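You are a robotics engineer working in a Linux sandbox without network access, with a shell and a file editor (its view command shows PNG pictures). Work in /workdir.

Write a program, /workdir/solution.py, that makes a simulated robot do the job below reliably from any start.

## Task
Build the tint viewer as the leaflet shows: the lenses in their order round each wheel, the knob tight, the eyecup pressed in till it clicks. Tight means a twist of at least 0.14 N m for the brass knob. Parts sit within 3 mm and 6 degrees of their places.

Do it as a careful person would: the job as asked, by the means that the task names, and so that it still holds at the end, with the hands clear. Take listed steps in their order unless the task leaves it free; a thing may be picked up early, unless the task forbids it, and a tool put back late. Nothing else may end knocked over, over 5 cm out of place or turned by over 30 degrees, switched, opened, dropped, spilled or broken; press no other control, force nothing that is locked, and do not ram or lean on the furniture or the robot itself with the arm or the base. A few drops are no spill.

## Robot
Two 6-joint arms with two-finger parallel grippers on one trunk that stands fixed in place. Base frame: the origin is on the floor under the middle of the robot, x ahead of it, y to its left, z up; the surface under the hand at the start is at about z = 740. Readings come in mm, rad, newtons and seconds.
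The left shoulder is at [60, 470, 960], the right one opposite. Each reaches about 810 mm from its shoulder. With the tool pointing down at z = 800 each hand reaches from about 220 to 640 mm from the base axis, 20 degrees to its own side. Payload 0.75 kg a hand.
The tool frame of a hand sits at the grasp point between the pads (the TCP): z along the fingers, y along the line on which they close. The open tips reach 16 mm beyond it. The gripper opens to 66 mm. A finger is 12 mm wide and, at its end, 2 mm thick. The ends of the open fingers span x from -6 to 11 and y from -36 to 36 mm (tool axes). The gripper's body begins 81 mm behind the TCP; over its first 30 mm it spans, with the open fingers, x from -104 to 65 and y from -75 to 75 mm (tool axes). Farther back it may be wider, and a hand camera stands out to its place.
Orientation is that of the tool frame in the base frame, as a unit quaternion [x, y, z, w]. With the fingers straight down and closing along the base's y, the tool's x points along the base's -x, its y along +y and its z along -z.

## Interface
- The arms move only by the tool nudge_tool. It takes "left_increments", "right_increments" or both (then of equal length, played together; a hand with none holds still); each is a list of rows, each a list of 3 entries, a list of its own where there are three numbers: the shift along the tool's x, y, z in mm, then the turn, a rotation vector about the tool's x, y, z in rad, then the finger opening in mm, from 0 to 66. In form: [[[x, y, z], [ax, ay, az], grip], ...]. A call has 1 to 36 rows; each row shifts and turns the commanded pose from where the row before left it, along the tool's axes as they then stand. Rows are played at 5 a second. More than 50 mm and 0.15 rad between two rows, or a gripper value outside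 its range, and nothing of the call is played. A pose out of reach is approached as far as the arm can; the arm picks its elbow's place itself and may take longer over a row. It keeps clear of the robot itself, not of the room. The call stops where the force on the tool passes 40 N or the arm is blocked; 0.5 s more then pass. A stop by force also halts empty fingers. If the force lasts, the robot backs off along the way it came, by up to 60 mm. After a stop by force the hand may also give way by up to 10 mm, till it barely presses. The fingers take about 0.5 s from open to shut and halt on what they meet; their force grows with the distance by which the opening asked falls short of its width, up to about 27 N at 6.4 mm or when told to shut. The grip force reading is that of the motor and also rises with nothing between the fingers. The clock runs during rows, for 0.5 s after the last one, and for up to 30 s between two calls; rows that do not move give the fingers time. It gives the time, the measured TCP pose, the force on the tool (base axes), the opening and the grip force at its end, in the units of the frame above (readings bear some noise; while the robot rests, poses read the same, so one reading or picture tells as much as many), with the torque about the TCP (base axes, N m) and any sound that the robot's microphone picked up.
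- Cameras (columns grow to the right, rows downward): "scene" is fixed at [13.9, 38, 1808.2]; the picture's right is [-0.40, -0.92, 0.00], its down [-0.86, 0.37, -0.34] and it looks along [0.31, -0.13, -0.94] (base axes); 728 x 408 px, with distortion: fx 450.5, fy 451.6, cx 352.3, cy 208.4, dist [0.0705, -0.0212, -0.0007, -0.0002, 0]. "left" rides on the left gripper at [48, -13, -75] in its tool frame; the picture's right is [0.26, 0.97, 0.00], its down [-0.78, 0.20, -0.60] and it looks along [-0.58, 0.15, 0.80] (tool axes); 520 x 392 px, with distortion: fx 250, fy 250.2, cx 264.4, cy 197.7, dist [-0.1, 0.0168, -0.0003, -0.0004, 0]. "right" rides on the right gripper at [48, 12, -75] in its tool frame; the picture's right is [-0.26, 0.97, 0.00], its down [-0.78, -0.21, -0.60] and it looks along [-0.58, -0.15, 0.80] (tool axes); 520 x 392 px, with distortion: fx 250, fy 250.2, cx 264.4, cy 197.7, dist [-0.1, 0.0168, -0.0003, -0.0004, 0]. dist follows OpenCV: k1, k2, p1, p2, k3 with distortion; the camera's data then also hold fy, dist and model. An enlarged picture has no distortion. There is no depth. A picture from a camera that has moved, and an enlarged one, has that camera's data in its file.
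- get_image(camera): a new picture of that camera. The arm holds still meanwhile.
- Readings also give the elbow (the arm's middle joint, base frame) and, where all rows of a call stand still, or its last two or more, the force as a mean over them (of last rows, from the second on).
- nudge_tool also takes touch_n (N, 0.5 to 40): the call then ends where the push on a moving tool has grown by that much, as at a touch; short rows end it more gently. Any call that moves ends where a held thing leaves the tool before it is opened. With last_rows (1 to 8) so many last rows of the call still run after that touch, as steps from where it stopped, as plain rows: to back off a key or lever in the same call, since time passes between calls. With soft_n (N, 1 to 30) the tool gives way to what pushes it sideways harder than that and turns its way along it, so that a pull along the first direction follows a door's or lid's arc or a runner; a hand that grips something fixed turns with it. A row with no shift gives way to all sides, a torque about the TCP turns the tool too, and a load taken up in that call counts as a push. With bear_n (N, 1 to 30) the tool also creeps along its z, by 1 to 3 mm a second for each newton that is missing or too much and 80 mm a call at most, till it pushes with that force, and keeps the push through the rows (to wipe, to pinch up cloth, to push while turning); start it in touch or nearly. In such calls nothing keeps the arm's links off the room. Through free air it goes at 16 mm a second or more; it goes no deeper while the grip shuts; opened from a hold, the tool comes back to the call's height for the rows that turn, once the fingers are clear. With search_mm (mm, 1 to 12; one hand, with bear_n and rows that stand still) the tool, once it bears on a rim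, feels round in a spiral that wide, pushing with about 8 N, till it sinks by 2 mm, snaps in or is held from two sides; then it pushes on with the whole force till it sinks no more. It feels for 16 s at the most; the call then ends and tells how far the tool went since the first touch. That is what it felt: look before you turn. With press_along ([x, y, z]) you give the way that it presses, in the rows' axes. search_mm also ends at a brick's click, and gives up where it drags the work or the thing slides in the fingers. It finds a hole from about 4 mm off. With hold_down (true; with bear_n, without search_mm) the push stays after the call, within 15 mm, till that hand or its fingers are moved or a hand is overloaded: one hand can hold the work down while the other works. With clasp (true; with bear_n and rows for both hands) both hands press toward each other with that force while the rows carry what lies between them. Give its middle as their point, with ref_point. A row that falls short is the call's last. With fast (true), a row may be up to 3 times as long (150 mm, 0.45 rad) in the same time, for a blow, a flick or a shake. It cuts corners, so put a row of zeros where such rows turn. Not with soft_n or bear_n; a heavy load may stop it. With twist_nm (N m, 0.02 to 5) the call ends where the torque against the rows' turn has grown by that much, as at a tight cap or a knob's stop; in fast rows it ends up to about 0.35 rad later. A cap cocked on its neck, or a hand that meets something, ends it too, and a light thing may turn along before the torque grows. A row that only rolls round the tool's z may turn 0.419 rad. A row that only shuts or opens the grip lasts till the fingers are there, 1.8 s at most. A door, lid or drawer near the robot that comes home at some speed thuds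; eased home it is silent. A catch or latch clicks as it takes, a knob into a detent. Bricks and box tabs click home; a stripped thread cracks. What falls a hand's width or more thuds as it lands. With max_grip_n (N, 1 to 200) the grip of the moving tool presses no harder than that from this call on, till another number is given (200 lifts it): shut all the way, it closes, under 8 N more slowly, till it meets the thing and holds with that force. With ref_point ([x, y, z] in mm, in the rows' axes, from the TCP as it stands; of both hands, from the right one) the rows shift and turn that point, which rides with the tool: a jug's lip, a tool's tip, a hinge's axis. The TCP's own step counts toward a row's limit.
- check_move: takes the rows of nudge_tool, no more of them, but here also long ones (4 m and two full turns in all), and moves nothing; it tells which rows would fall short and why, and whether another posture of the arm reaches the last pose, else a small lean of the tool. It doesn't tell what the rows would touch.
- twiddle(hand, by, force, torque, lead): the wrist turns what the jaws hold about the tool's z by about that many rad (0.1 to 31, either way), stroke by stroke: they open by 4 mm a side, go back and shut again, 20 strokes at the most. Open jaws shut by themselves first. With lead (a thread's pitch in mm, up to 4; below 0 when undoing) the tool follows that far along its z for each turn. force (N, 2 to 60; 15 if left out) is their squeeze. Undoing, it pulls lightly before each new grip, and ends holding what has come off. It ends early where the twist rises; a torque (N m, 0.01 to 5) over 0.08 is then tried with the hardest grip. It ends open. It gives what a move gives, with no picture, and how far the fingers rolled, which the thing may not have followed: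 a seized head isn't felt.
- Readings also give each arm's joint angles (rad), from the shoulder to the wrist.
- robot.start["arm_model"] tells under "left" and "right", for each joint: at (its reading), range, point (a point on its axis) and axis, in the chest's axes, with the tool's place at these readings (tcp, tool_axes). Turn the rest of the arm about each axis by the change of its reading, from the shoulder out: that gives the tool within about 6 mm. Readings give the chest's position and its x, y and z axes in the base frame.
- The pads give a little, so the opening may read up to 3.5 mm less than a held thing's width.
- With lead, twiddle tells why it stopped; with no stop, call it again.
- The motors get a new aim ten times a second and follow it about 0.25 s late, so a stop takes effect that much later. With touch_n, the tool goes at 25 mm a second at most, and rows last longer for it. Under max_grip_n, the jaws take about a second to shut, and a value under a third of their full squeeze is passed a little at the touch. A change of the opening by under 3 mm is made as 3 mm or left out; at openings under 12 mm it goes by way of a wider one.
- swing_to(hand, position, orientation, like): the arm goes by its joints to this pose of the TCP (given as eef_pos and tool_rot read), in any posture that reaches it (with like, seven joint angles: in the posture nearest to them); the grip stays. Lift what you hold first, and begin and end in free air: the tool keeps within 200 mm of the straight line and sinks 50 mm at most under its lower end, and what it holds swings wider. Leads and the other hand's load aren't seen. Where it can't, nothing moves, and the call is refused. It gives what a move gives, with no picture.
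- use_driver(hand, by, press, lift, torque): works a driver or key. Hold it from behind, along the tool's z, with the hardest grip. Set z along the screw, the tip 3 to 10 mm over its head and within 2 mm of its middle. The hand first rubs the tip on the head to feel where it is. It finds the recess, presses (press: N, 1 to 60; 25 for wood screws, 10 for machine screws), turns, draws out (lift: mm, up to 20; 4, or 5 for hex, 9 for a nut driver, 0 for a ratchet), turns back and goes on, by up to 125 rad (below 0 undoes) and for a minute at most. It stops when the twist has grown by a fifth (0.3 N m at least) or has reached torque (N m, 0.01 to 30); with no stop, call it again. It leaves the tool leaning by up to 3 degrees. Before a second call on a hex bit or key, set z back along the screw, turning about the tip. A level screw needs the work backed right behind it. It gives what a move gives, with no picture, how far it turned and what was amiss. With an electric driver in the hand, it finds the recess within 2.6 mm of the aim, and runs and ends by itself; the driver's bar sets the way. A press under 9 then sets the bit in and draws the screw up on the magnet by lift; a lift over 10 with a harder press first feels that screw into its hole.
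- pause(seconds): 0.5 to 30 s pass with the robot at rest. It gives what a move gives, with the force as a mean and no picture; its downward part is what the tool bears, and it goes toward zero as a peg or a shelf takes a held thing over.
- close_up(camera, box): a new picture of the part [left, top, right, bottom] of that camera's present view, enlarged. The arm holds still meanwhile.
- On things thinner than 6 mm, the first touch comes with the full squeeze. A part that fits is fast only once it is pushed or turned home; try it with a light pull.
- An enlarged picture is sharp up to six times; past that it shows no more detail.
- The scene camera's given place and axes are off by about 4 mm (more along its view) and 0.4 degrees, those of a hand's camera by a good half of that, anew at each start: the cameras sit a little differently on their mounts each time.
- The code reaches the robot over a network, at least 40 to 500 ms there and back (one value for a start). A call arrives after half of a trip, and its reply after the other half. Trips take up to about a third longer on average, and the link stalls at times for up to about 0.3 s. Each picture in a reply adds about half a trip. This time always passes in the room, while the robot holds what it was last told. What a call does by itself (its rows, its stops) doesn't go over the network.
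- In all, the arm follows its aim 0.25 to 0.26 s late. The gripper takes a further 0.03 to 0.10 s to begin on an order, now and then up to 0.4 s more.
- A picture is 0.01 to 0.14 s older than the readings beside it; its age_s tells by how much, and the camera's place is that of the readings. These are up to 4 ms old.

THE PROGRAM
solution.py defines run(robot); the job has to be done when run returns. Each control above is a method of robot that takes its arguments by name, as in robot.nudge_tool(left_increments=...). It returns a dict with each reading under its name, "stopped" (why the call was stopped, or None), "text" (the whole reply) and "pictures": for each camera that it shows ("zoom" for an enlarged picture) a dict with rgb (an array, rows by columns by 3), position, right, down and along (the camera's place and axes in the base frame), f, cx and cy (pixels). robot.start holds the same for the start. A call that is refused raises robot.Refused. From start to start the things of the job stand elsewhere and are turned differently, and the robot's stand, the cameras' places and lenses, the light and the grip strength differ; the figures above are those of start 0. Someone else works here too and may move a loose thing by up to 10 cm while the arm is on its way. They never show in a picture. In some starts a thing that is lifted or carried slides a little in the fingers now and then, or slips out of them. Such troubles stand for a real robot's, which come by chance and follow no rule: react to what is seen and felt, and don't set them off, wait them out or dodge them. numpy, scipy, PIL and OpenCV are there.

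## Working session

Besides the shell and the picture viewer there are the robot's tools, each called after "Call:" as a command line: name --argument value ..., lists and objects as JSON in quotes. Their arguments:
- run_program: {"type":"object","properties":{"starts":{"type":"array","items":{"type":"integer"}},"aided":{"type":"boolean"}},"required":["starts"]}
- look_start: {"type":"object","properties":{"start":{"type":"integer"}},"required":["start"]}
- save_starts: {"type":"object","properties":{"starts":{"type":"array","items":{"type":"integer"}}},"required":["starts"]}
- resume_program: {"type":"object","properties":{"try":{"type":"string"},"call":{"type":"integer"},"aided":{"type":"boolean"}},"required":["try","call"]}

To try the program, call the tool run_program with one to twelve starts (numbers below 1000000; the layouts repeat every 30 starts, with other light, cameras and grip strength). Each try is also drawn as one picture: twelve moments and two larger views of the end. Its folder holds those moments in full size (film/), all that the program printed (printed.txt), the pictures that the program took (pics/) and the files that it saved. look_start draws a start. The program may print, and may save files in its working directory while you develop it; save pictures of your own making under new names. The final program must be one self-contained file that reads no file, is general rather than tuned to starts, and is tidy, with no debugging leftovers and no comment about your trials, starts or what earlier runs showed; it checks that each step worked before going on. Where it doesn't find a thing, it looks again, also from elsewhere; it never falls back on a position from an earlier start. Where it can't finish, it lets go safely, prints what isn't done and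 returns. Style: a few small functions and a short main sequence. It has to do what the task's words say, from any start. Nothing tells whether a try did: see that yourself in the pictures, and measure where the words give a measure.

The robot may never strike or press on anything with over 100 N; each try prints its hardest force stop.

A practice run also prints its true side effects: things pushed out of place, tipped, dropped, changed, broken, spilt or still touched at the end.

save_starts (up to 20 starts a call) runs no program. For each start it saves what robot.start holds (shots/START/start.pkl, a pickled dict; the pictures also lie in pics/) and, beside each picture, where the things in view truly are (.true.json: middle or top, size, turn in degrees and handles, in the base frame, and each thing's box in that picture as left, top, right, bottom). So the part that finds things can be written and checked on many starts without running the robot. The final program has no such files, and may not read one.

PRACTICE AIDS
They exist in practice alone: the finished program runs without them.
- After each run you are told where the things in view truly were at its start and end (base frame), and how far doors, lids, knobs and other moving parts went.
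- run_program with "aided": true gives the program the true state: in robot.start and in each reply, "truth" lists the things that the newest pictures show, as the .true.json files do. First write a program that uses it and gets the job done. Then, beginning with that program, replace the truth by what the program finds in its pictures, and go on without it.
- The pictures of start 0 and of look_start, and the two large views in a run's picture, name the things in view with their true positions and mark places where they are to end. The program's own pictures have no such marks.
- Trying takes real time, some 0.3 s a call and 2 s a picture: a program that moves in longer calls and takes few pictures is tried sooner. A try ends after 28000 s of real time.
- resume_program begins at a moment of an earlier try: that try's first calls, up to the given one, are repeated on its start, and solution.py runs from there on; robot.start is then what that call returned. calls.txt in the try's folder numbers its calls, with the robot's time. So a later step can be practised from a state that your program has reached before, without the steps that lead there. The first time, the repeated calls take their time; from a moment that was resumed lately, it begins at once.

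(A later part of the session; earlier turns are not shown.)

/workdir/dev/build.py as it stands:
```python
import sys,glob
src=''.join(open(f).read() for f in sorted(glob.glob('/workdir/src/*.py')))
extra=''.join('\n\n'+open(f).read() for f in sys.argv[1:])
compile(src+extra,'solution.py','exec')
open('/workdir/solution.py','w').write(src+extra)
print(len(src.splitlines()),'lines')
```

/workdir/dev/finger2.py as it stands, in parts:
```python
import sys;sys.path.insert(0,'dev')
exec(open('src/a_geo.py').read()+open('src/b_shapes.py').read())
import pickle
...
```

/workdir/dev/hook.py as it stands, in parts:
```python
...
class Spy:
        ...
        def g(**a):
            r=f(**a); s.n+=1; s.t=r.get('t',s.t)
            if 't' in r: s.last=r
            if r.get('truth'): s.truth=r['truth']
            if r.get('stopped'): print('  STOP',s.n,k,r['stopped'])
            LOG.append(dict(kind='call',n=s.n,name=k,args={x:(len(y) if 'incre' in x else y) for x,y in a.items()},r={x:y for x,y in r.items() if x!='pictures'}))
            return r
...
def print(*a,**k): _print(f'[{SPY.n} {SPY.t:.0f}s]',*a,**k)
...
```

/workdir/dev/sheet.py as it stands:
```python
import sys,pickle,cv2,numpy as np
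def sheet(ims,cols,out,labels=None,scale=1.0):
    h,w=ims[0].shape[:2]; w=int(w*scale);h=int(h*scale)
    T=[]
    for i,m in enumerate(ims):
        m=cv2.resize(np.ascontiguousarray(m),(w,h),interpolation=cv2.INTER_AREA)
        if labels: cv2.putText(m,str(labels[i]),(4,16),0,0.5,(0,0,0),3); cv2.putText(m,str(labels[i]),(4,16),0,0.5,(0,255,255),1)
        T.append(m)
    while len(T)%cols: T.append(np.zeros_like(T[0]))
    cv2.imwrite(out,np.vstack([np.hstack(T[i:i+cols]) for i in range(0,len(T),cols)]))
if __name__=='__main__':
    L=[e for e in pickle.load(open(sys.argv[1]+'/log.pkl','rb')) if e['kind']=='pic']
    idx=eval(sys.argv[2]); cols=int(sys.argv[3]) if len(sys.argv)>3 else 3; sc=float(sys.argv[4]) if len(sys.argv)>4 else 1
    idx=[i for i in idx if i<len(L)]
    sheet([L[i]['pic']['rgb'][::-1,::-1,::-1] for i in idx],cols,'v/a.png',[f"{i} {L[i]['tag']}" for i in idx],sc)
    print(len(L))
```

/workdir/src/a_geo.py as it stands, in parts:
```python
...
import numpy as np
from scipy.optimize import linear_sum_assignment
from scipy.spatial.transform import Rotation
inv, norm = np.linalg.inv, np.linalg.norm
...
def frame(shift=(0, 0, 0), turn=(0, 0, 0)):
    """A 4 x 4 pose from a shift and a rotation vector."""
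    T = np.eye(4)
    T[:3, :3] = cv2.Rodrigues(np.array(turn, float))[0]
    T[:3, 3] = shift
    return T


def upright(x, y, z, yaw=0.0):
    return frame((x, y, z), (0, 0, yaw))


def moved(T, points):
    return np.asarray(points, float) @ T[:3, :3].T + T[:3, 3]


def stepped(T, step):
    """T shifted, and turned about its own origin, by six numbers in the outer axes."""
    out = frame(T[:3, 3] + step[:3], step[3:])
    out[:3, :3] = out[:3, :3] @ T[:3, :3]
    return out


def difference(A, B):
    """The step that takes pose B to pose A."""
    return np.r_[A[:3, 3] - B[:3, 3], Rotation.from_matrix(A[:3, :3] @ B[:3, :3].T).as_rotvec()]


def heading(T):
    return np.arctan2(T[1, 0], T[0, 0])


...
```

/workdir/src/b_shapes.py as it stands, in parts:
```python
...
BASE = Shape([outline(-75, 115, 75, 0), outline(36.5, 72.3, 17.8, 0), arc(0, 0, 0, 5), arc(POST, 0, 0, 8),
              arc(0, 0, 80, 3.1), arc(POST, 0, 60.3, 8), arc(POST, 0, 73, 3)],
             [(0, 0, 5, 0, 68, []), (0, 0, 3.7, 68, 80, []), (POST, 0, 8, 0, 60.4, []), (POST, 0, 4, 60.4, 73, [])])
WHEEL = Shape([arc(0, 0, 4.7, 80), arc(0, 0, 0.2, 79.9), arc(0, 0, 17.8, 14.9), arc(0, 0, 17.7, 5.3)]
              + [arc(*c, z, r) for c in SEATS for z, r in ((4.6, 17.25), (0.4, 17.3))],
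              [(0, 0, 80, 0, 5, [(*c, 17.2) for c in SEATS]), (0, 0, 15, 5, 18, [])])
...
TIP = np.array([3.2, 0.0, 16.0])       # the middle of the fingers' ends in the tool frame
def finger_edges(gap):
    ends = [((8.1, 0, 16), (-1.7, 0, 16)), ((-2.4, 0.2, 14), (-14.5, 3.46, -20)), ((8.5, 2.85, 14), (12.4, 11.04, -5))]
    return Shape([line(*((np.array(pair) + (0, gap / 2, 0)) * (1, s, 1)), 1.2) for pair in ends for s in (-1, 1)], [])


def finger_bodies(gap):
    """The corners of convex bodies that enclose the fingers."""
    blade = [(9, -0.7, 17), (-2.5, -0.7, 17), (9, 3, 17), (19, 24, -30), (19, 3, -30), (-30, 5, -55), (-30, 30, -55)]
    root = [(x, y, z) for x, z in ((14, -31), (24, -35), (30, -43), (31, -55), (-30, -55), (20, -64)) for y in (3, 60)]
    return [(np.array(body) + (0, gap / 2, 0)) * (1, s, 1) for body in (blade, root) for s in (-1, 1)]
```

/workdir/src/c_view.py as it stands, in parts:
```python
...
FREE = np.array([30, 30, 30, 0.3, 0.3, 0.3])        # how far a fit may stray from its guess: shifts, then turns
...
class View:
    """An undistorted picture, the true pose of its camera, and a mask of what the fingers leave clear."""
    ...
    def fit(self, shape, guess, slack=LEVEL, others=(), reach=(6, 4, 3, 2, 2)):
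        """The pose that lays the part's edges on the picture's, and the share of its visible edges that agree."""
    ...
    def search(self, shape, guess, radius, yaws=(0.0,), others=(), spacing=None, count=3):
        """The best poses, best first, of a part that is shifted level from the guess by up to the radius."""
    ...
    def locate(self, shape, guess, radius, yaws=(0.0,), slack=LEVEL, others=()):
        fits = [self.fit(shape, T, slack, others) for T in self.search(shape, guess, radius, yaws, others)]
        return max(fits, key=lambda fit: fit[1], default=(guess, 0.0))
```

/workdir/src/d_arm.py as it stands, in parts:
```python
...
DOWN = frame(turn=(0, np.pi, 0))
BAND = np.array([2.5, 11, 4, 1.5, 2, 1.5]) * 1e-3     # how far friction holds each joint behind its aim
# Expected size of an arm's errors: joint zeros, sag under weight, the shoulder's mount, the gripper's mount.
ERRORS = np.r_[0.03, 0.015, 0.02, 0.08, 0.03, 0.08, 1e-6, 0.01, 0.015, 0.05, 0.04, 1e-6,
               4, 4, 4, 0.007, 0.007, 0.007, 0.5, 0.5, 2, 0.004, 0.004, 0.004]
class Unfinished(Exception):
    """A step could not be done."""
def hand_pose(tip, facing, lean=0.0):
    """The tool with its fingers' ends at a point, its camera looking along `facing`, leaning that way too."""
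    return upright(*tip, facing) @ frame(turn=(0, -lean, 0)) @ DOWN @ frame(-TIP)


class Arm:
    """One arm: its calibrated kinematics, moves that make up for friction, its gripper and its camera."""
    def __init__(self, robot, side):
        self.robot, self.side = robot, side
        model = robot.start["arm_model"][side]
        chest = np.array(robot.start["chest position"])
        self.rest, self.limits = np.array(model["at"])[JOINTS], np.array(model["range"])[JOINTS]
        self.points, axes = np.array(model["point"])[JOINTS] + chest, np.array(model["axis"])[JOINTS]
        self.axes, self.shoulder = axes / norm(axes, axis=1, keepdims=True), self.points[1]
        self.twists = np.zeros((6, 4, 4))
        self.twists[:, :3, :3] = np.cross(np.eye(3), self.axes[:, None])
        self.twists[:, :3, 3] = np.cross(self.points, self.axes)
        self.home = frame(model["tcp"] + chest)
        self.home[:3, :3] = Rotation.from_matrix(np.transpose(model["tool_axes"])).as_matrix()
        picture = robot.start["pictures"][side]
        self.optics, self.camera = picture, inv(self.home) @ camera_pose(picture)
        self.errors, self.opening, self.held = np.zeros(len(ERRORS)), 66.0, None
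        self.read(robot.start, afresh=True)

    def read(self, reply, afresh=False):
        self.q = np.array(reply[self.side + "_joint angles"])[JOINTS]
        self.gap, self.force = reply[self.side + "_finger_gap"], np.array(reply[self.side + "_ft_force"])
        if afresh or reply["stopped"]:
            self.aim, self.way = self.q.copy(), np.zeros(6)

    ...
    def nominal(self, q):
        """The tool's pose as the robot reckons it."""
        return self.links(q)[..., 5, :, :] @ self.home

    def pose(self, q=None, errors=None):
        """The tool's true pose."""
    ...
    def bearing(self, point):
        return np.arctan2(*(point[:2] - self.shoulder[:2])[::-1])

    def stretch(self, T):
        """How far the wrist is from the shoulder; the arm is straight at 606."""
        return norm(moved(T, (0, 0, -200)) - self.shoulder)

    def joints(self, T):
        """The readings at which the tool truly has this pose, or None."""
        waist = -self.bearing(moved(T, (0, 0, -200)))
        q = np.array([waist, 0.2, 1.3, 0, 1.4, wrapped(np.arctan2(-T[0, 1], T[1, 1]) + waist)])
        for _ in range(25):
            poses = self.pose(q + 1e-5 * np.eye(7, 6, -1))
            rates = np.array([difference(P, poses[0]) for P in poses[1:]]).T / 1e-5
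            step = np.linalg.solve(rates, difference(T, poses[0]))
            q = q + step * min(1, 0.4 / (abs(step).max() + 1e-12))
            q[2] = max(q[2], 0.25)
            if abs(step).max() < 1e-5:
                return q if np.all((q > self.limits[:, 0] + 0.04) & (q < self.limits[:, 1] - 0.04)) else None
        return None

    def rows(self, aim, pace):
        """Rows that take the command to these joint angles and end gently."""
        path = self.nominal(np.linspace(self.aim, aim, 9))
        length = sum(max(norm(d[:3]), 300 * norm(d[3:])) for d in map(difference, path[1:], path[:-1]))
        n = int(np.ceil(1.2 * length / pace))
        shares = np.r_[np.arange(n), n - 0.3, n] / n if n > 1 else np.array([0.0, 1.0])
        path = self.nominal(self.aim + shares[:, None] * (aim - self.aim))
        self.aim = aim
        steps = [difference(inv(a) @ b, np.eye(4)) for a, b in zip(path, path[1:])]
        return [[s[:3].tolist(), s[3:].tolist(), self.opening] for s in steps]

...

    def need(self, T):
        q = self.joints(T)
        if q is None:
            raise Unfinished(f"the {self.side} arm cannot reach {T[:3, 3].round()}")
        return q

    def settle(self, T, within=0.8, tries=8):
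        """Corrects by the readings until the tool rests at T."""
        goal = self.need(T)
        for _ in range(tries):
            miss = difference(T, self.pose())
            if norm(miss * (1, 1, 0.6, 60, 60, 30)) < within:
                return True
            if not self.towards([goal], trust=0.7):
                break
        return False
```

```bash
cd /workdir && python3 - <<'E'
import pickle,numpy as np,sys,cv2
sys.path.insert(0,'dev')
from sheet import sheet
np.set_printoptions(suppress=True,precision=2,linewidth=200)
ims=[]
for s in range(20):
    S=pickle.load(open(f'shots/{s}/start.pkl','rb'));P=S['pictures']['scene']
    print(s,np.round(P['position']),np.array(P['along']),round(P['f']),np.round(S['left_eef_pos']),np.round(S['right_eef_pos']),S['pictures']['left']['f'])
    ims.append(P['rgb'][:,:,::-1])
sheet(ims[1:13],3,'v/a.png',list(range(1,13)),0.72)
E
```

```text
0 [  14.   38. 1808.] [ 0.31 -0.13 -0.94] 450 [ 349.   47. 1008.] [ 359. -213. 1048.] 250.0
1 [ -25.  731. 1858.] [ 0.28 -0.54 -0.79] 546 [ 352.  224. 1069.] [ 336. -104.  982.] 250.0
2 [ -54.  872. 1747.] [ 0.31 -0.63 -0.71] 546 [ 299.  189. 1078.] [ 333. -115. 1041.] 250.0
3 [ 197.  715. 1927.] [ 0.14 -0.54 -0.83] 546 [386. 157. 985.] [ 329. -127.  984.] 250.0
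4 [ 202.  739. 1915.] [ 0.14 -0.55 -0.83] 546 [329. 128. 985.] [ 328. -128.  984.] 250.0
5 [-153. 1031. 2083.] [ 0.3  -0.59 -0.75] 546 [ 362.  206. 1008.] [ 334. -111.  990.] 250.0
6 [-347. 1101. 2109.] [ 0.38 -0.57 -0.72] 546 [ 331.  321. 1011.] [350. -35. 982.] 250.0
7 [ 162.  717. 1408.] [ 0.3  -0.73 -0.61] 433 [ 333.  114. 1006.] [ 332. -120. 1053.] 250.0
8 [ 255.  737. 1403.] [ 0.18 -0.78 -0.61] 450 [ 259.  130. 1078.] [ 322. -144. 1033.] 250.0
9 [ 123.  867. 1466.] [ 0.2  -0.72 -0.67] 419 [ 439.  356. 1011.] [352.  -7. 954.] 250.0
10 [  55.   63. 1818.] [ 0.3  -0.09 -0.95] 437 [402. 233. 979.] [ 347.  -62. 1004.] 250.0
11 [ 118.  765. 1516.] [ 0.26 -0.67 -0.7 ] 430 [ 309.  171. 1080.] [ 348.  -54. 1017.] 250.0
12 [ 278.  459. 1673.] [ 0.13 -0.47 -0.87] 459 [ 313.  165. 1066.] [ 322. -143. 1012.] 250.0
13 [ 336.  800. 1475.] [ 0.09 -0.73 -0.68] 379 [372. 187. 984.] [ 273.  -94. 1073.] 250.0
14 [  -3. -582. 1630.] [ 0.35  0.53 -0.77] 421 [ 351.  227. 1047.] [ 333. -113. 1013.] 250.0
15 [-344.  830. 2197.] [ 0.41 -0.48 -0.78] 546 [ 319.  151. 1012.] [ 328. -129. 1016.] 250.0
16 [  97. -431. 1714.] [ 0.34  0.44 -0.83] 428 [ 373.  240. 1028.] [ 337. -100. 1026.] 250.0
17 [ 154. 1070. 1621.] [ 0.2  -0.76 -0.62] 546 [ 322.  146. 1032.] [ 337. -100. 1014.] 250.0
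18 [ 280. -700. 1654.] [ 0.19  0.53 -0.82] 371 [ 340.   90. 1023.] [ 259. -128. 1094.] 250.0
19 [ -29.  757. 1835.] [ 0.32 -0.57 -0.75] 546 [ 309.  171. 1104.] [ 343.  -81. 1028.] 250.0
```

View /workdir/v/a.png

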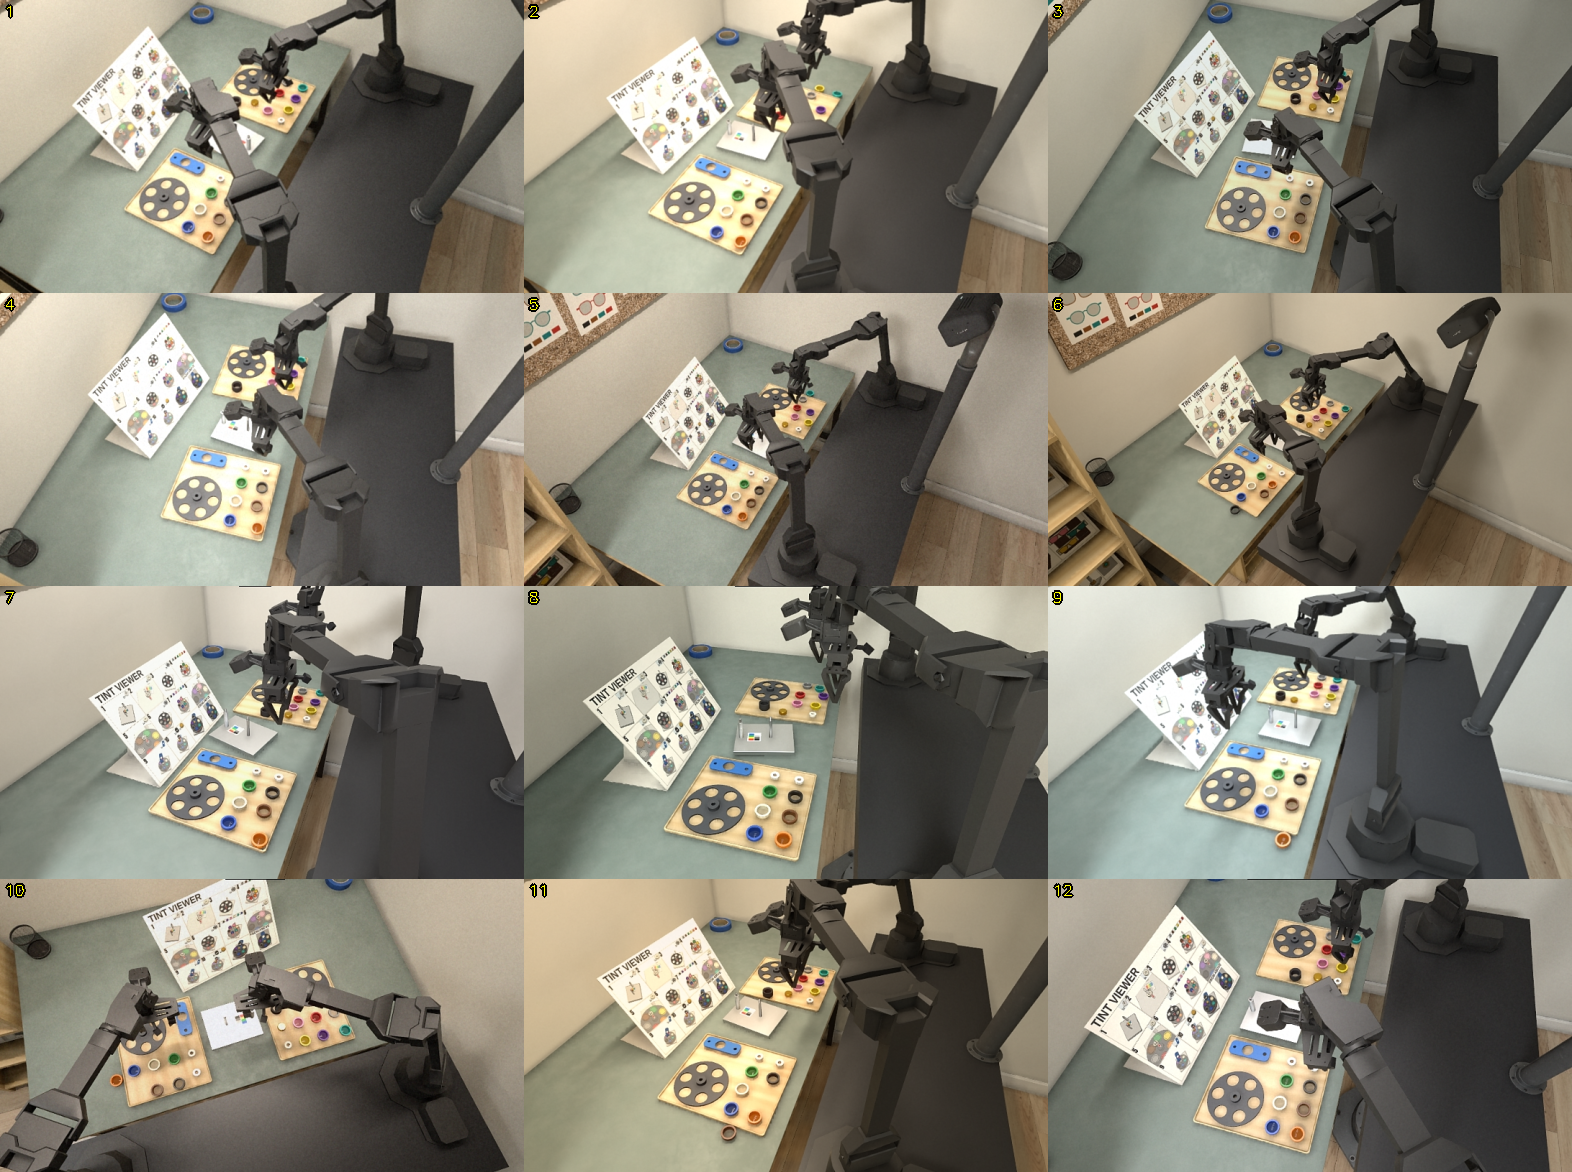

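```bash
cd /workdir && python3 - <<'E'
import re
s=open('src/a_geo.py').read()
s=s.replace('''    """The step that takes pose B to pose A."""
    return np.r_[A[:3, 3] - B[:3, 3], Rotation.from_matrix(A[:3, :3] @ B[:3, :3].T).as_rotvec()]
''','''    """The step that takes pose B to pose A."""
    turn = Rotation.from_matrix(A[..., :3, :3] @ B[..., :3, :3].swapaxes(-1, -2)).as_rotvec()
    return np.concatenate([A[..., :3, 3] - B[..., :3, 3], turn], -1)
''').replace('from scipy.optimize import linear_sum_assignment','from scipy.optimize import least_squares, linear_sum_assignment')
open('src/a_geo.py','w').write(s)
s=open('src/d_arm.py').read()
s=s[:s.index('    def rows(self')]
s=s.replace("BAND = np.array([2.5, 11, 4, 1.5, 2, 1.5]) * 1e-3     # how far friction holds each joint behind its aim\n","")
s=s.replace("self.aim, self.way = self.q.copy(), np.zeros(6)","self.aim, self.bias = self.q.copy(), np.zeros(6)")
s=s.replace("""            poses = self.pose(q + 1e-5 * np.eye(7, 6, -1))
            rates = np.array([difference(P, poses[0]) for P in poses[1:]]).T / 1e-5
            step = np.linalg.solve(rates, difference(T, poses[0]))
""","""            poses = self.pose(q + 1e-5 * np.eye(7, 6, -1))
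            step = np.linalg.solve(difference(poses[1:], poses[0]).T / 1e-5, difference(T, poses[0]))
""")
s+='''    def need(self, T):
        q = self.joints(T)
        if q is None:
            raise Unfinished(f"the {self.side} arm cannot reach {T[:3, 3].round()}")
        return q

    def rows(self, aim, pace):
        """Rows that take the command to these joint angles, at about so many mm a row, and end gently."""
        path = self.nominal(np.linspace(self.aim, aim, 9))
        steps = difference(path[1:], path[:-1])
        n = max(2, int(np.ceil(8 * np.maximum(norm(steps[:, :3], axis=1), 300 * norm(steps[:, 3:], axis=1)).max() / pace)))
        path = self.nominal(self.aim + np.r_[np.arange(n), n - 0.3, n][:, None] / n * (aim - self.aim))
        self.aim = aim
        return [[s[:3].tolist(), s[3:].tolist(), self.opening] for s in difference(inv(path[:-1]) @ path[1:], np.eye(4))]

    def still(self, count=1):
        return [[[0, 0, 0], [0, 0, 0], self.opening]] * count

    def play(self, rows, **options):
        """Plays the rows; true unless the robot stopped them."""
        for k in range(0, len(rows), 36):
            reply = self.robot.nudge_tool(**{self.side + "_increments": rows[k:k + 36]}, **options)
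            self.read(reply)
            if reply["stopped"]:
                return False
        return True

    def lag(self, q, way):
        """How far the aim must lead each joint: its friction when it moves this way, and its sag."""
        out = norm((self.nominal(q) @ (0, 0, -200, 1))[:2] - self.shoulder[:2])
        friction = np.array([2.3, 2 + 0.026 * out, 5, 2.3, 2.3, 2]) * 1e-3
        return friction * way + self.bias + (0, -5e-5 * (out - 330), 0, 0, 0, 0)

    def go(self, *poses, pace=40, learn=0.5):
        """One call through these poses. What the joints then lack goes into the next aims, by the share `learn`."""
        rows, q = [], self.q
        for goal in map(self.need, poses):
            rows += self.rows(goal + self.lag(goal, np.clip((goal - q) / 0.003, -1, 1)), pace)
            q = goal
        done = self.play(rows)
        if done:
            self.bias += learn * np.clip(q - self.q, -0.02, 0.02)
        return done

    def settle(self, T, within=1.0, tries=6):
        """Corrects by the readings until the tool rests at T."""
        for _ in range(tries):
            if norm(difference(T, self.pose()) * (1, 1, 0.5, 40, 40, 20)) < within:
                return True
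            self.go(T)
        return False

    def glide(self, T, stride=18.0):
        """A straight move in short calls, each of which corrects the one before."""
        start = self.pose()
        way = difference(T, start)
        n = int(np.ceil(max(norm(way[:3]), 100 * norm(way[3:])) / stride))
        return all(self.go(stepped(start, way * k / n), pace=10) for k in range(1, n + 1))

    def grip(self, opening, **options):
        self.opening = float(opening)
        self.play(self.still(3), **options)

    def look(self, point=None, radius=None):
        """A picture of all that the hand camera sees, or of so many mm around a point."""
        tool, box = self.pose(), np.array([0, 0, *self.optics["rgb"].shape[1::-1]], float)
        if point is not None:
            local = moved(inv(tool @ self.camera), point)
            flat, f = local[:2] / local[2], self.optics["f"]
            middle = flat * f * (1 + self.optics["dist"][0] * min(flat @ flat, 1)) + (self.optics["cx"], self.optics["cy"])
            half = np.minimum(max(radius * f / local[2], 33) * np.array([4 / 3, 1]), box[2:] / 2)
            middle = middle.clip(half, box[2:] - half)
            box = np.r_[middle - half, middle + half]
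        picture = self.robot.close_up(camera=self.side, box=box.round(1).tolist())["pictures"]["zoom"]
        return View(picture, tool @ self.camera, [moved(tool, body) for body in finger_bodies(self.gap)])

    def vantage(self, point, distance, facing, lean=0.0):
        """The tool's pose from which the point shows between the fingers' ends, so far from the camera."""
        T, eye = hand_pose(point, facing, lean), self.camera[:3, 3]
        return T @ frame((eye - TIP) * (distance / norm(eye - TIP) - 1))
'''
open('src/d_arm.py','w').write(s)
E
cat > src/e_calib.py <<'E'


# ---------------------------------------------------------------- calibration

TABLE, TRAY, PLATE = 740.0, 745.0, 755.0       # heights of the table, the trays' floors and the base's top


class Calibration:
    """Fits both arms' errors to sightings of marks: parts that lie level at a known height."""

    def __init__(self, arms):
        self.arms, self.marks, self.sightings = arms, [], []
        self.finger_fit = dict.fromkeys(arms, 0.5)

    def mark(self, T):
        self.marks.append(T)
        return len(self.marks) - 1

    def add(self, arm, view, T, mark):
        self.sightings.append((arm, arm.q, inv(view.pose) @ T, mark))

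    def fingers(self, arm, view):
        """Places the camera relative to the fingers, by the best sighting of them so far."""
        slack = np.array([4, 4, 4, 0.002, 0.002, 0.004])
        T, quality = view.locate(finger_edges(arm.gap), view.pose @ inv(arm.given_camera), 7, slack=slack)
        if quality > self.finger_fit[arm]:
            arm.camera, self.finger_fit[arm] = inv(T) @ view.pose, quality

    def adjust(self):
        n = len(ERRORS)
        groups = [(k, arm, *map(np.array, zip(*[s[1:] for s in self.sightings if s[0] is arm])))
                  for k, arm in enumerate(self.arms) if any(s[0] is arm for s in self.sightings)]

        def marks(x):
            return np.array([stepped(T, np.r_[s[:2], 0, 0, 0, s[2] / 100])
                             for T, s in zip(self.marks, x[2 * n:].reshape(-1, 3))])

        def misses(x):
            places = marks(x)
            found = [difference(arm.pose(q, x[k * n:k * n + n] * ERRORS) @ arm.camera @ seen, places[mark])
                     for k, arm, q, seen, mark in groups]
            return np.vstack(found) / (0.5, 0.5, 0.5, 0.002, 0.002, 0.002)

        x = np.concatenate([arm.errors / ERRORS for arm in self.arms] + [np.zeros(3 * len(self.marks))])
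        trust = np.ones((len(self.sightings), 1))
        for tolerance in (8, 4, 4):
            x = least_squares(lambda x: np.r_[(misses(x) * trust).ravel(), x[:2 * n], x[2 * n:] / 100], x, max_nfev=6).x
            trust = 1 / np.hypot(1, norm(misses(x), axis=1, keepdims=True) / tolerance)
        for k, arm in enumerate(self.arms):
            arm.errors = x[k * n:k * n + n] * ERRORS
        self.misses = norm(misses(x), axis=1)
        self.marks = list(marks(x))


def reachable(arm, make_pose, lean=0.0):
    """The pose that make_pose gives for the least lean, from this one on, at which the arm is not stretched out."""
    for lean in np.arange(lean, 0.75, 0.05):
        if arm.stretch(make_pose(lean)) < 580:
            break
    return make_pose(lean)


def find_mark(arm, calibration, shape, height, spots, yaws):
    """Looks at one spot after the other until the part shows; the arm may not be calibrated yet."""
    for spot in spots:
        point = np.array([*spot, height])
        arm.go(reachable(arm, lambda lean: arm.vantage(point, 380, arm.bearing(point), lean), -0.1))
        view = arm.look()
        calibration.fingers(arm, view)
        guesses = view.search(shape, frame(point), 150, yaws, spacing=5, count=5)
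        T, quality = max((view.fit(shape, T, FREE, reach=(10, 8, 6, 4, 3, 2, 2)) for T in guesses),
                         key=lambda fit: fit[1], default=(None, 0))
        if quality > 0.45:
            mark = calibration.mark(upright(*T[:2, 3], height, heading(T)))
            calibration.add(arm, view, T, mark)
            calibration.adjust()
            return mark
    raise Unfinished("a wheel or the base is nowhere to be seen")


def circle_mark(arm, calibration, shape, mark, views):
    """Sights a mark from several (distance, turn, lean)."""
    for distance, turn, lean in views:
        point = moved(calibration.marks[mark], (20 if shape is BASE else 0, 0, 0))
        T = reachable(arm, lambda lean: arm.vantage(point, distance, arm.bearing(point) + turn, lean), lean)
        if arm.joints(T) is not None and arm.go(T):
            view = arm.look()
            calibration.fingers(arm, view)
            T, quality = view.locate(shape, calibration.marks[mark], 30, (-0.06, 0, 0.06), FREE)
            if quality > 0.45:
                calibration.add(arm, view, T, mark)
                calibration.adjust()


def calibrate(arms):
    """Calibrates both arms on the wheels and the base; gives the poses of the base and of the wheels."""
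    calibration, base, wheels = Calibration(arms), None, []
    for arm in arms:
        park(arm)
    for arm in arms:
        y = np.sign(arm.shoulder[1])
        spots = [(520, 310 * y), (520, 190 * y), (520, 430 * y), (400, 250 * y), (400, 400 * y), (620, 310 * y)]
        wheels.append(find_mark(arm, calibration, WHEEL, TRAY, spots, np.arange(0, 1, 0.17)))
        circle_mark(arm, calibration, WHEEL, wheels[-1], [(290, 1.3, 0), (230, 0.4, 0.35), (230, -0.4, -0.2), (290, -1.3, 0)])
        if base is None:
            middle = calibration.marks[wheels[0]][:2, 3] - (60, 310 * y)
            spots = middle + [(0, 0), (0, 100), (0, -100), (-100, 0), (100, 0)]
            base = find_mark(arm, calibration, BASE, PLATE, spots, np.arange(0, 2 * np.pi, 0.13))
        circle_mark(arm, calibration, BASE, base, [(300, 0.5, 0), (260, -0.5, 0.3), (260, 0, 0)])
        park(arm)
    return calibration, calibration.marks[base], [calibration.marks[k] for k in wheels]


def park(arm):
    arm.go(hand_pose((290, 0.85 * arm.shoulder[1], 960), 0))
E
sed -i 's/        self.optics, self.camera = picture, inv(self.home) @ camera_pose(picture)/        self.optics, self.given_camera = picture, inv(self.home) @ camera_pose(picture)\n        self.camera = self.given_camera/' src/d_arm.py
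cat > dev/show.py <<'E'
# python3 dev/show.py run "[view idx]" cols scale : views with their best fits drawn
import sys,pickle,cv2,numpy as np,glob
sys.path.insert(0,'/workdir/dev')
from sheet import sheet
run=sys.argv[1] if '/' in sys.argv[1] else sorted(glob.glob(f'runs/*{sys.argv[1]}*'))[-1]
L=[e for e in pickle.load(open(run+'/log.pkl','rb')) if e['kind']=='view']
if len(sys.argv)<3:
    for i,e in enumerate(L):
        b={}
        for f in e['fits']: b[f['name']]=max(b.get(f['name'],0),round(float(f['q']),2))
        print(i,'call',e['n'],b)
    sys.exit()
a=sys.argv[2]
idx=[i for i,e in enumerate(L) if e['n'] in eval(a[1:])] if a[0]=='c' else [i for i in eval(a) if i<len(L)]
cols=int(sys.argv[3]) if len(sys.argv)>3 else 3;sc=float(sys.argv[4]) if len(sys.argv)>4 else 1;ims=[];lab=[]
for i in idx:
    e=L[i];P=e['pic'];im=np.ascontiguousarray(P['rgb'][:,:,::-1]);T=e['pose'];b={}
    if len(sys.argv)<6:
        for B in e['blockers']:
            v=(B-T[:3,3])@T[:3,:3];u=v[:,:2]/np.maximum(v[:,2:],1)*P['f']+[P['cx'],P['cy']];cv2.polylines(im,[cv2.convexHull(u.clip(-9999,9999).astype(np.int32))],True,(255,200,0))
        for f in e['fits']:
            k=(f['name'],tuple((f['T'][:2,3]/25).round()) if f['q']>.5 else 0)
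            if k not in b or f['q']>=b[k]['q']:b[k]=f
        for k,f in b.items():
            if f['q']<=.5 and any(g['name']==f['name'] and g['q']>.5 for g in b.values()):continue
            for u in f['px']:cv2.circle(im,(int(u[0]*16),int(u[1]*16)),14,(0,0,255) if f['q']>.5 else (255,0,255),-1,16,4)
    q={}
    for f in e['fits']:q[f['name'][:3]]=max(q.get(f['name'][:3],0),f['q'])
    ims.append(im[::-1,::-1]);lab.append(f"{i} c{e['n']} "+' '.join(f'{k}{v:.2f}' for k,v in q.items()))
sheet(ims,cols,'v/a.png',lab,sc);print(len(L))
E
cat > /tmp/test1.py <<'E'
def test(robot):
    arms=[Arm(robot,'left'),Arm(robot,'right')]
    C,base,wheels=calibrate(arms)
    print('misses',C.misses.round(1),'fingers',list(C.finger_fit.values()))
    for T in [base]+wheels: print(T[:3,3],np.degrees(heading(T)))
    for a in arms: print((a.errors/ERRORS).round(1),difference(a.camera,a.given_camera))
E
python3 dev/build.py dev/hook.py /tmp/test1.py
```

```text
552 lines
```

Call:
run_program --starts '[9,18]'

```text
start 9: the program ran to its end; ended at 63 s after 36 calls; force stops 0; side effects: none; picture: runs/011_start9/film.png
truly, at the start (base frame, mm): tint viewer base middle [388.0, 70.0, 787.0], turned -93.0 degrees; white spacer middle [289.0, 234.0, 755.0], turned -90.0 degrees; white spacer middle [359.0, 234.0, 755.0], turned -90.0 degrees; white spacer middle [289.0, -94.0, 755.0], turned -90.0 degrees; lens wheel middle [483.0, 380.0, 754.0], turned -90.0 degrees; red tint lens middle [357.0, -224.0, 752.0], turned -90.0 degrees; orange tint lens middle [274.0, 494.0, 747.0], turned 168.0 degrees; yellow tint lens middle [287.0, -156.0, 752.0], turned -90.0 degrees; green tint lens middle [357.0, 296.0, 752.0], turned -90.0 degrees; brown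 tint lens middle [284.0, 388.0, 752.0], turned -156.0 degrees; grey tint lens middle [357.0, -292.0, 752.0], turned -90.0 degrees; lens wheel middle [483.0, -240.0, 754.0], turned -90.0 degrees; blue tint lens middle [357.0, 432.0, 752.0], turned -90.0 degrees; teal tint lens middle [287.0, -292.0, 752.0], turned -90.0 degrees; cream tint lens middle [357.0, 364.0, 752.0], turned -90.0 degrees; pink tint lens middle [357.0, -156.0, 752.0], turned -90.0 degrees
truly, at the end (base frame, mm): tint viewer base middle [388.0, 70.0, 787.0], turned -93.0 degrees; white spacer middle [289.0, 234.0, 755.0], turned -90.0 degrees; white spacer middle [359.0, 234.0, 755.0], turned -90.0 degrees; white spacer middle [289.0, -94.0, 755.0], turned -90.0 degrees; lens wheel middle [483.0, 380.0, 754.0], turned -90.0 degrees; red tint lens middle [357.0, -224.0, 752.0], turned -90.0 degrees; orange tint lens middle [274.0, 494.0, 747.0], turned 168.0 degrees; yellow tint lens middle [287.0, -156.0, 752.0], turned -90.0 degrees; green tint lens middle [357.0, 296.0, 752.0], turned -90.0 degrees; brown tint lens middle [284.0, 388.0, 752.0], turned -156.0 degrees; grey tint lens middle [357.0, -292.0, 752.0], turned -90.0 degrees; lens wheel middle [483.0, -240.0, 754.0], turned -90.0 degrees; blue tint lens middle [357.0, 432.0, 752.0], turned -90.0 degrees; teal tint lens middle [287.0, -292.0, 752.0], turned -90.0 degrees; cream tint lens middle [357.0, 364.0, 752.0], turned -90.0 degrees; pink tint lens middle [357.0, -156.0, 752.0], turned -90.0 degrees
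[36 63s] misses [3.5 2.6 2.8 1.7 1.6 3.6 1.2 2.5 0.8 4.3 3.3 1.6 2.2 1.5 2.  0.9] fingers [np.float64(1.0), np.float64(0.9210526315789473)]
[36 63s] [368.52  74.98 755.  ] -2.6997972898040246
[36 63s] [479.8 385.5 745. ] 0.18461463263415345
[36 63s] [ 483.9  -237.74  745.  ] 60.0203733252506
[36 63s] [ 0.6  0.5  0.3 -1.2  0.7  1.5 -0.   0.2  0.5 -0.5 -0.7 -0.   0.  -1.  -0.4  0.8 -1.5 -0.1 -0.2  0.4 -0.8 -0.5  1.7 -0.1] [ 0.11  4.69 -3.14 -0.    0.    0.  ]
[36 63s] [ 0.7 -0.1  0.2 -0.8 -0.   0.1 -0.  -0.   0.9  0.   0.3 -0.  -0.   1.   0.2 -0.5  0.4  0.2  0.4  0.2 -0.8  0.7  1.4  0. ] [ 0.11 -0.13 -1.64  0.   -0.    0.  ]
[36 63s] real 52 s, cpu 10 s

start 18: the program ran to its end; ended at 66 s after 36 calls; force stops 0; side effects: none; picture: runs/011_start18/film.png
truly, at the start (base frame, mm): tint viewer base middle [501.0, -114.0, 787.0], turned -83.0 degrees; white spacer middle [389.0, 34.0, 755.0], turned -90.0 degrees; white spacer middle [459.0, 34.0, 755.0], turned -90.0 degrees; white spacer middle [389.0, -294.0, 755.0], turned -90.0 degrees; lens wheel middle [583.0, 180.0, 754.0], turned -90.0 degrees; red tint lens middle [457.0, -424.0, 752.0], turned -90.0 degrees; orange tint lens middle [387.0, 232.0, 752.0], turned -90.0 degrees; yellow tint lens middle [387.0, -356.0, 752.0], turned -90.0 degrees; green tint lens middle [457.0, 96.0, 752.0], turned -90.0 degrees; brown tint lens middle [387.0, 164.0, 752.0], turned -90.0 degrees; grey tint lens middle [457.0, -492.0, 752.0], turned -90.0 degrees; lens wheel middle [583.0, -440.0, 754.0], turned -90.0 degrees; blue tint lens middle [457.0, 232.0, 752.0], turned -90.0 degrees; teal tint lens middle [455.0, -552.0, 747.0], turned 175.0 degrees; cream tint lens middle [457.0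, 164.0, 752.0], turned -90.0 degrees; pink tint lens middle [447.0, -300.0, 752.0], turned 75.0 degrees
truly, at the end (base frame, mm): tint viewer base middle [501.0, -114.0, 787.0], turned -83.0 degrees; white spacer middle [389.0, 34.0, 755.0], turned -90.0 degrees; white spacer middle [459.0, 34.0, 755.0], turned -90.0 degrees; white spacer middle [389.0, -294.0, 755.0], turned -90.0 degrees; lens wheel middle [583.0, 180.0, 754.0], turned -90.0 degrees; red tint lens middle [457.0, -424.0, 752.0], turned -90.0 degrees; orange tint lens middle [387.0, 232.0, 752.0], turned -90.0 degrees; yellow tint lens middle [387.0, -356.0, 752.0], turned -90.0 degrees; green tint lens middle [457.0, 96.0, 752.0], turned -90.0 degrees; brown tint lens middle [387.0, 164.0, 752.0], turned -90.0 degrees; grey tint lens middle [457.0, -492.0, 752.0], turned -90.0 degrees; lens wheel middle [583.0, -440.0, 754.0], turned -90.0 degrees; blue tint lens middle [457.0, 232.0, 752.0], turned -90.0 degrees; teal tint lens middle [455.0, -552.0, 747.0], turned 175.0 degrees; cream tint lens middle [457.0, 164.0, 752.0], turned -90.0 degrees; pink tint lens middle [447.0, -300.0, 752.0], turned 75.0 degrees
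[36 66s] misses [2.2 2.7 2.4 2.3 2.7 3.1 2.9 1.  3.1 4.1 2.2 1.4 2.1 0.8 1.1 1.2] fingers [np.float64(1.0), 0.5]
[36 66s] [ 483.67 -114.45  755.  ] 7.732014467498981
[36 66s] [583.1  183.98 745.  ] 0.41418874616539825
[36 66s] [ 585.55 -438.28  745.  ] 0.22847536267815724
[36 66s] [-0.4  0.8 -0.   0.3  0.6 -0.5  0.   0.3  0.8  0.5 -0.3  0.   0.   0.4 -0.1 -0.1 -0.5  0.1  1.  -0.  -0.6 -1.1  1.2  0. ] [ 0.08  3.18 -2.07 -0.    0.    0.  ]
[36 66s] [-0.3  0.5  0.1  0.4 -0.2 -0.3  0.   0.2  1.   1.2  1.  -0.  -0.  -0.4 -0.3  0.8 -0.1 -0.1 -1.  -0.9  0.   0.8  0.8 -0. ] [0. 0. 0. 0. 0. 0.]
[36 66s] real 53 s, cpu 9 s
```

```bash
cd /workdir && python3 dev/show.py 011_start18 && python3 dev/show.py 011_start18 "[0,2,4,5,7,9,10,12,15]" 3 && python3 -c "
import pickle
L=[e for e in pickle.load(open('runs/011_start18/log.pkl','rb')) if e['kind']=='view']
print({k:v for k,v in L[0]['pic'].items() if k!='rgb'})"
```

```text
0 call 4 {'?': 1.0, 'WHEEL': 0.71}
1 call 6 {'WHEEL': 0.85}
2 call 8 {'WHEEL': 0.78}
3 call 10 {'?': 0.29, 'WHEEL': 0.75}
4 call 12 {'?': 0.25, 'BASE': 0.84}
5 call 14 {'BASE': 0.79}
6 call 16 {'?': 0.32, 'BASE': 0.75}
7 call 18 {'BASE': 0.82}
8 call 21 {'?': 0.23, 'WHEEL': 0.75}
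9 call 23 {'?': 0.25, 'WHEEL': 0.72}
10 call 25 {'WHEEL': 0.83}
11 call 27 {'WHEEL': 0.81}
12 call 29 {'?': 0.27, 'WHEEL': 0.77}
13 call 31 {'BASE': 0.84}
14 call 33 {'?': 0.32, 'BASE': 0.84}
15 call 35 {'BASE': 0.85}
16
{'position': array([ 378. ,  305.3, 1098.5]), 'right': array([0.0744, 0.997 , 0.0232]), 'down': array([ 0.8556, -0.0756,  0.512 ]), 'along': array([ 0.5121, -0.0182, -0.8587]), 'f': 214.7, 'cx': 264.1, 'cy': 197.1, 'age_s': 0.034}
```

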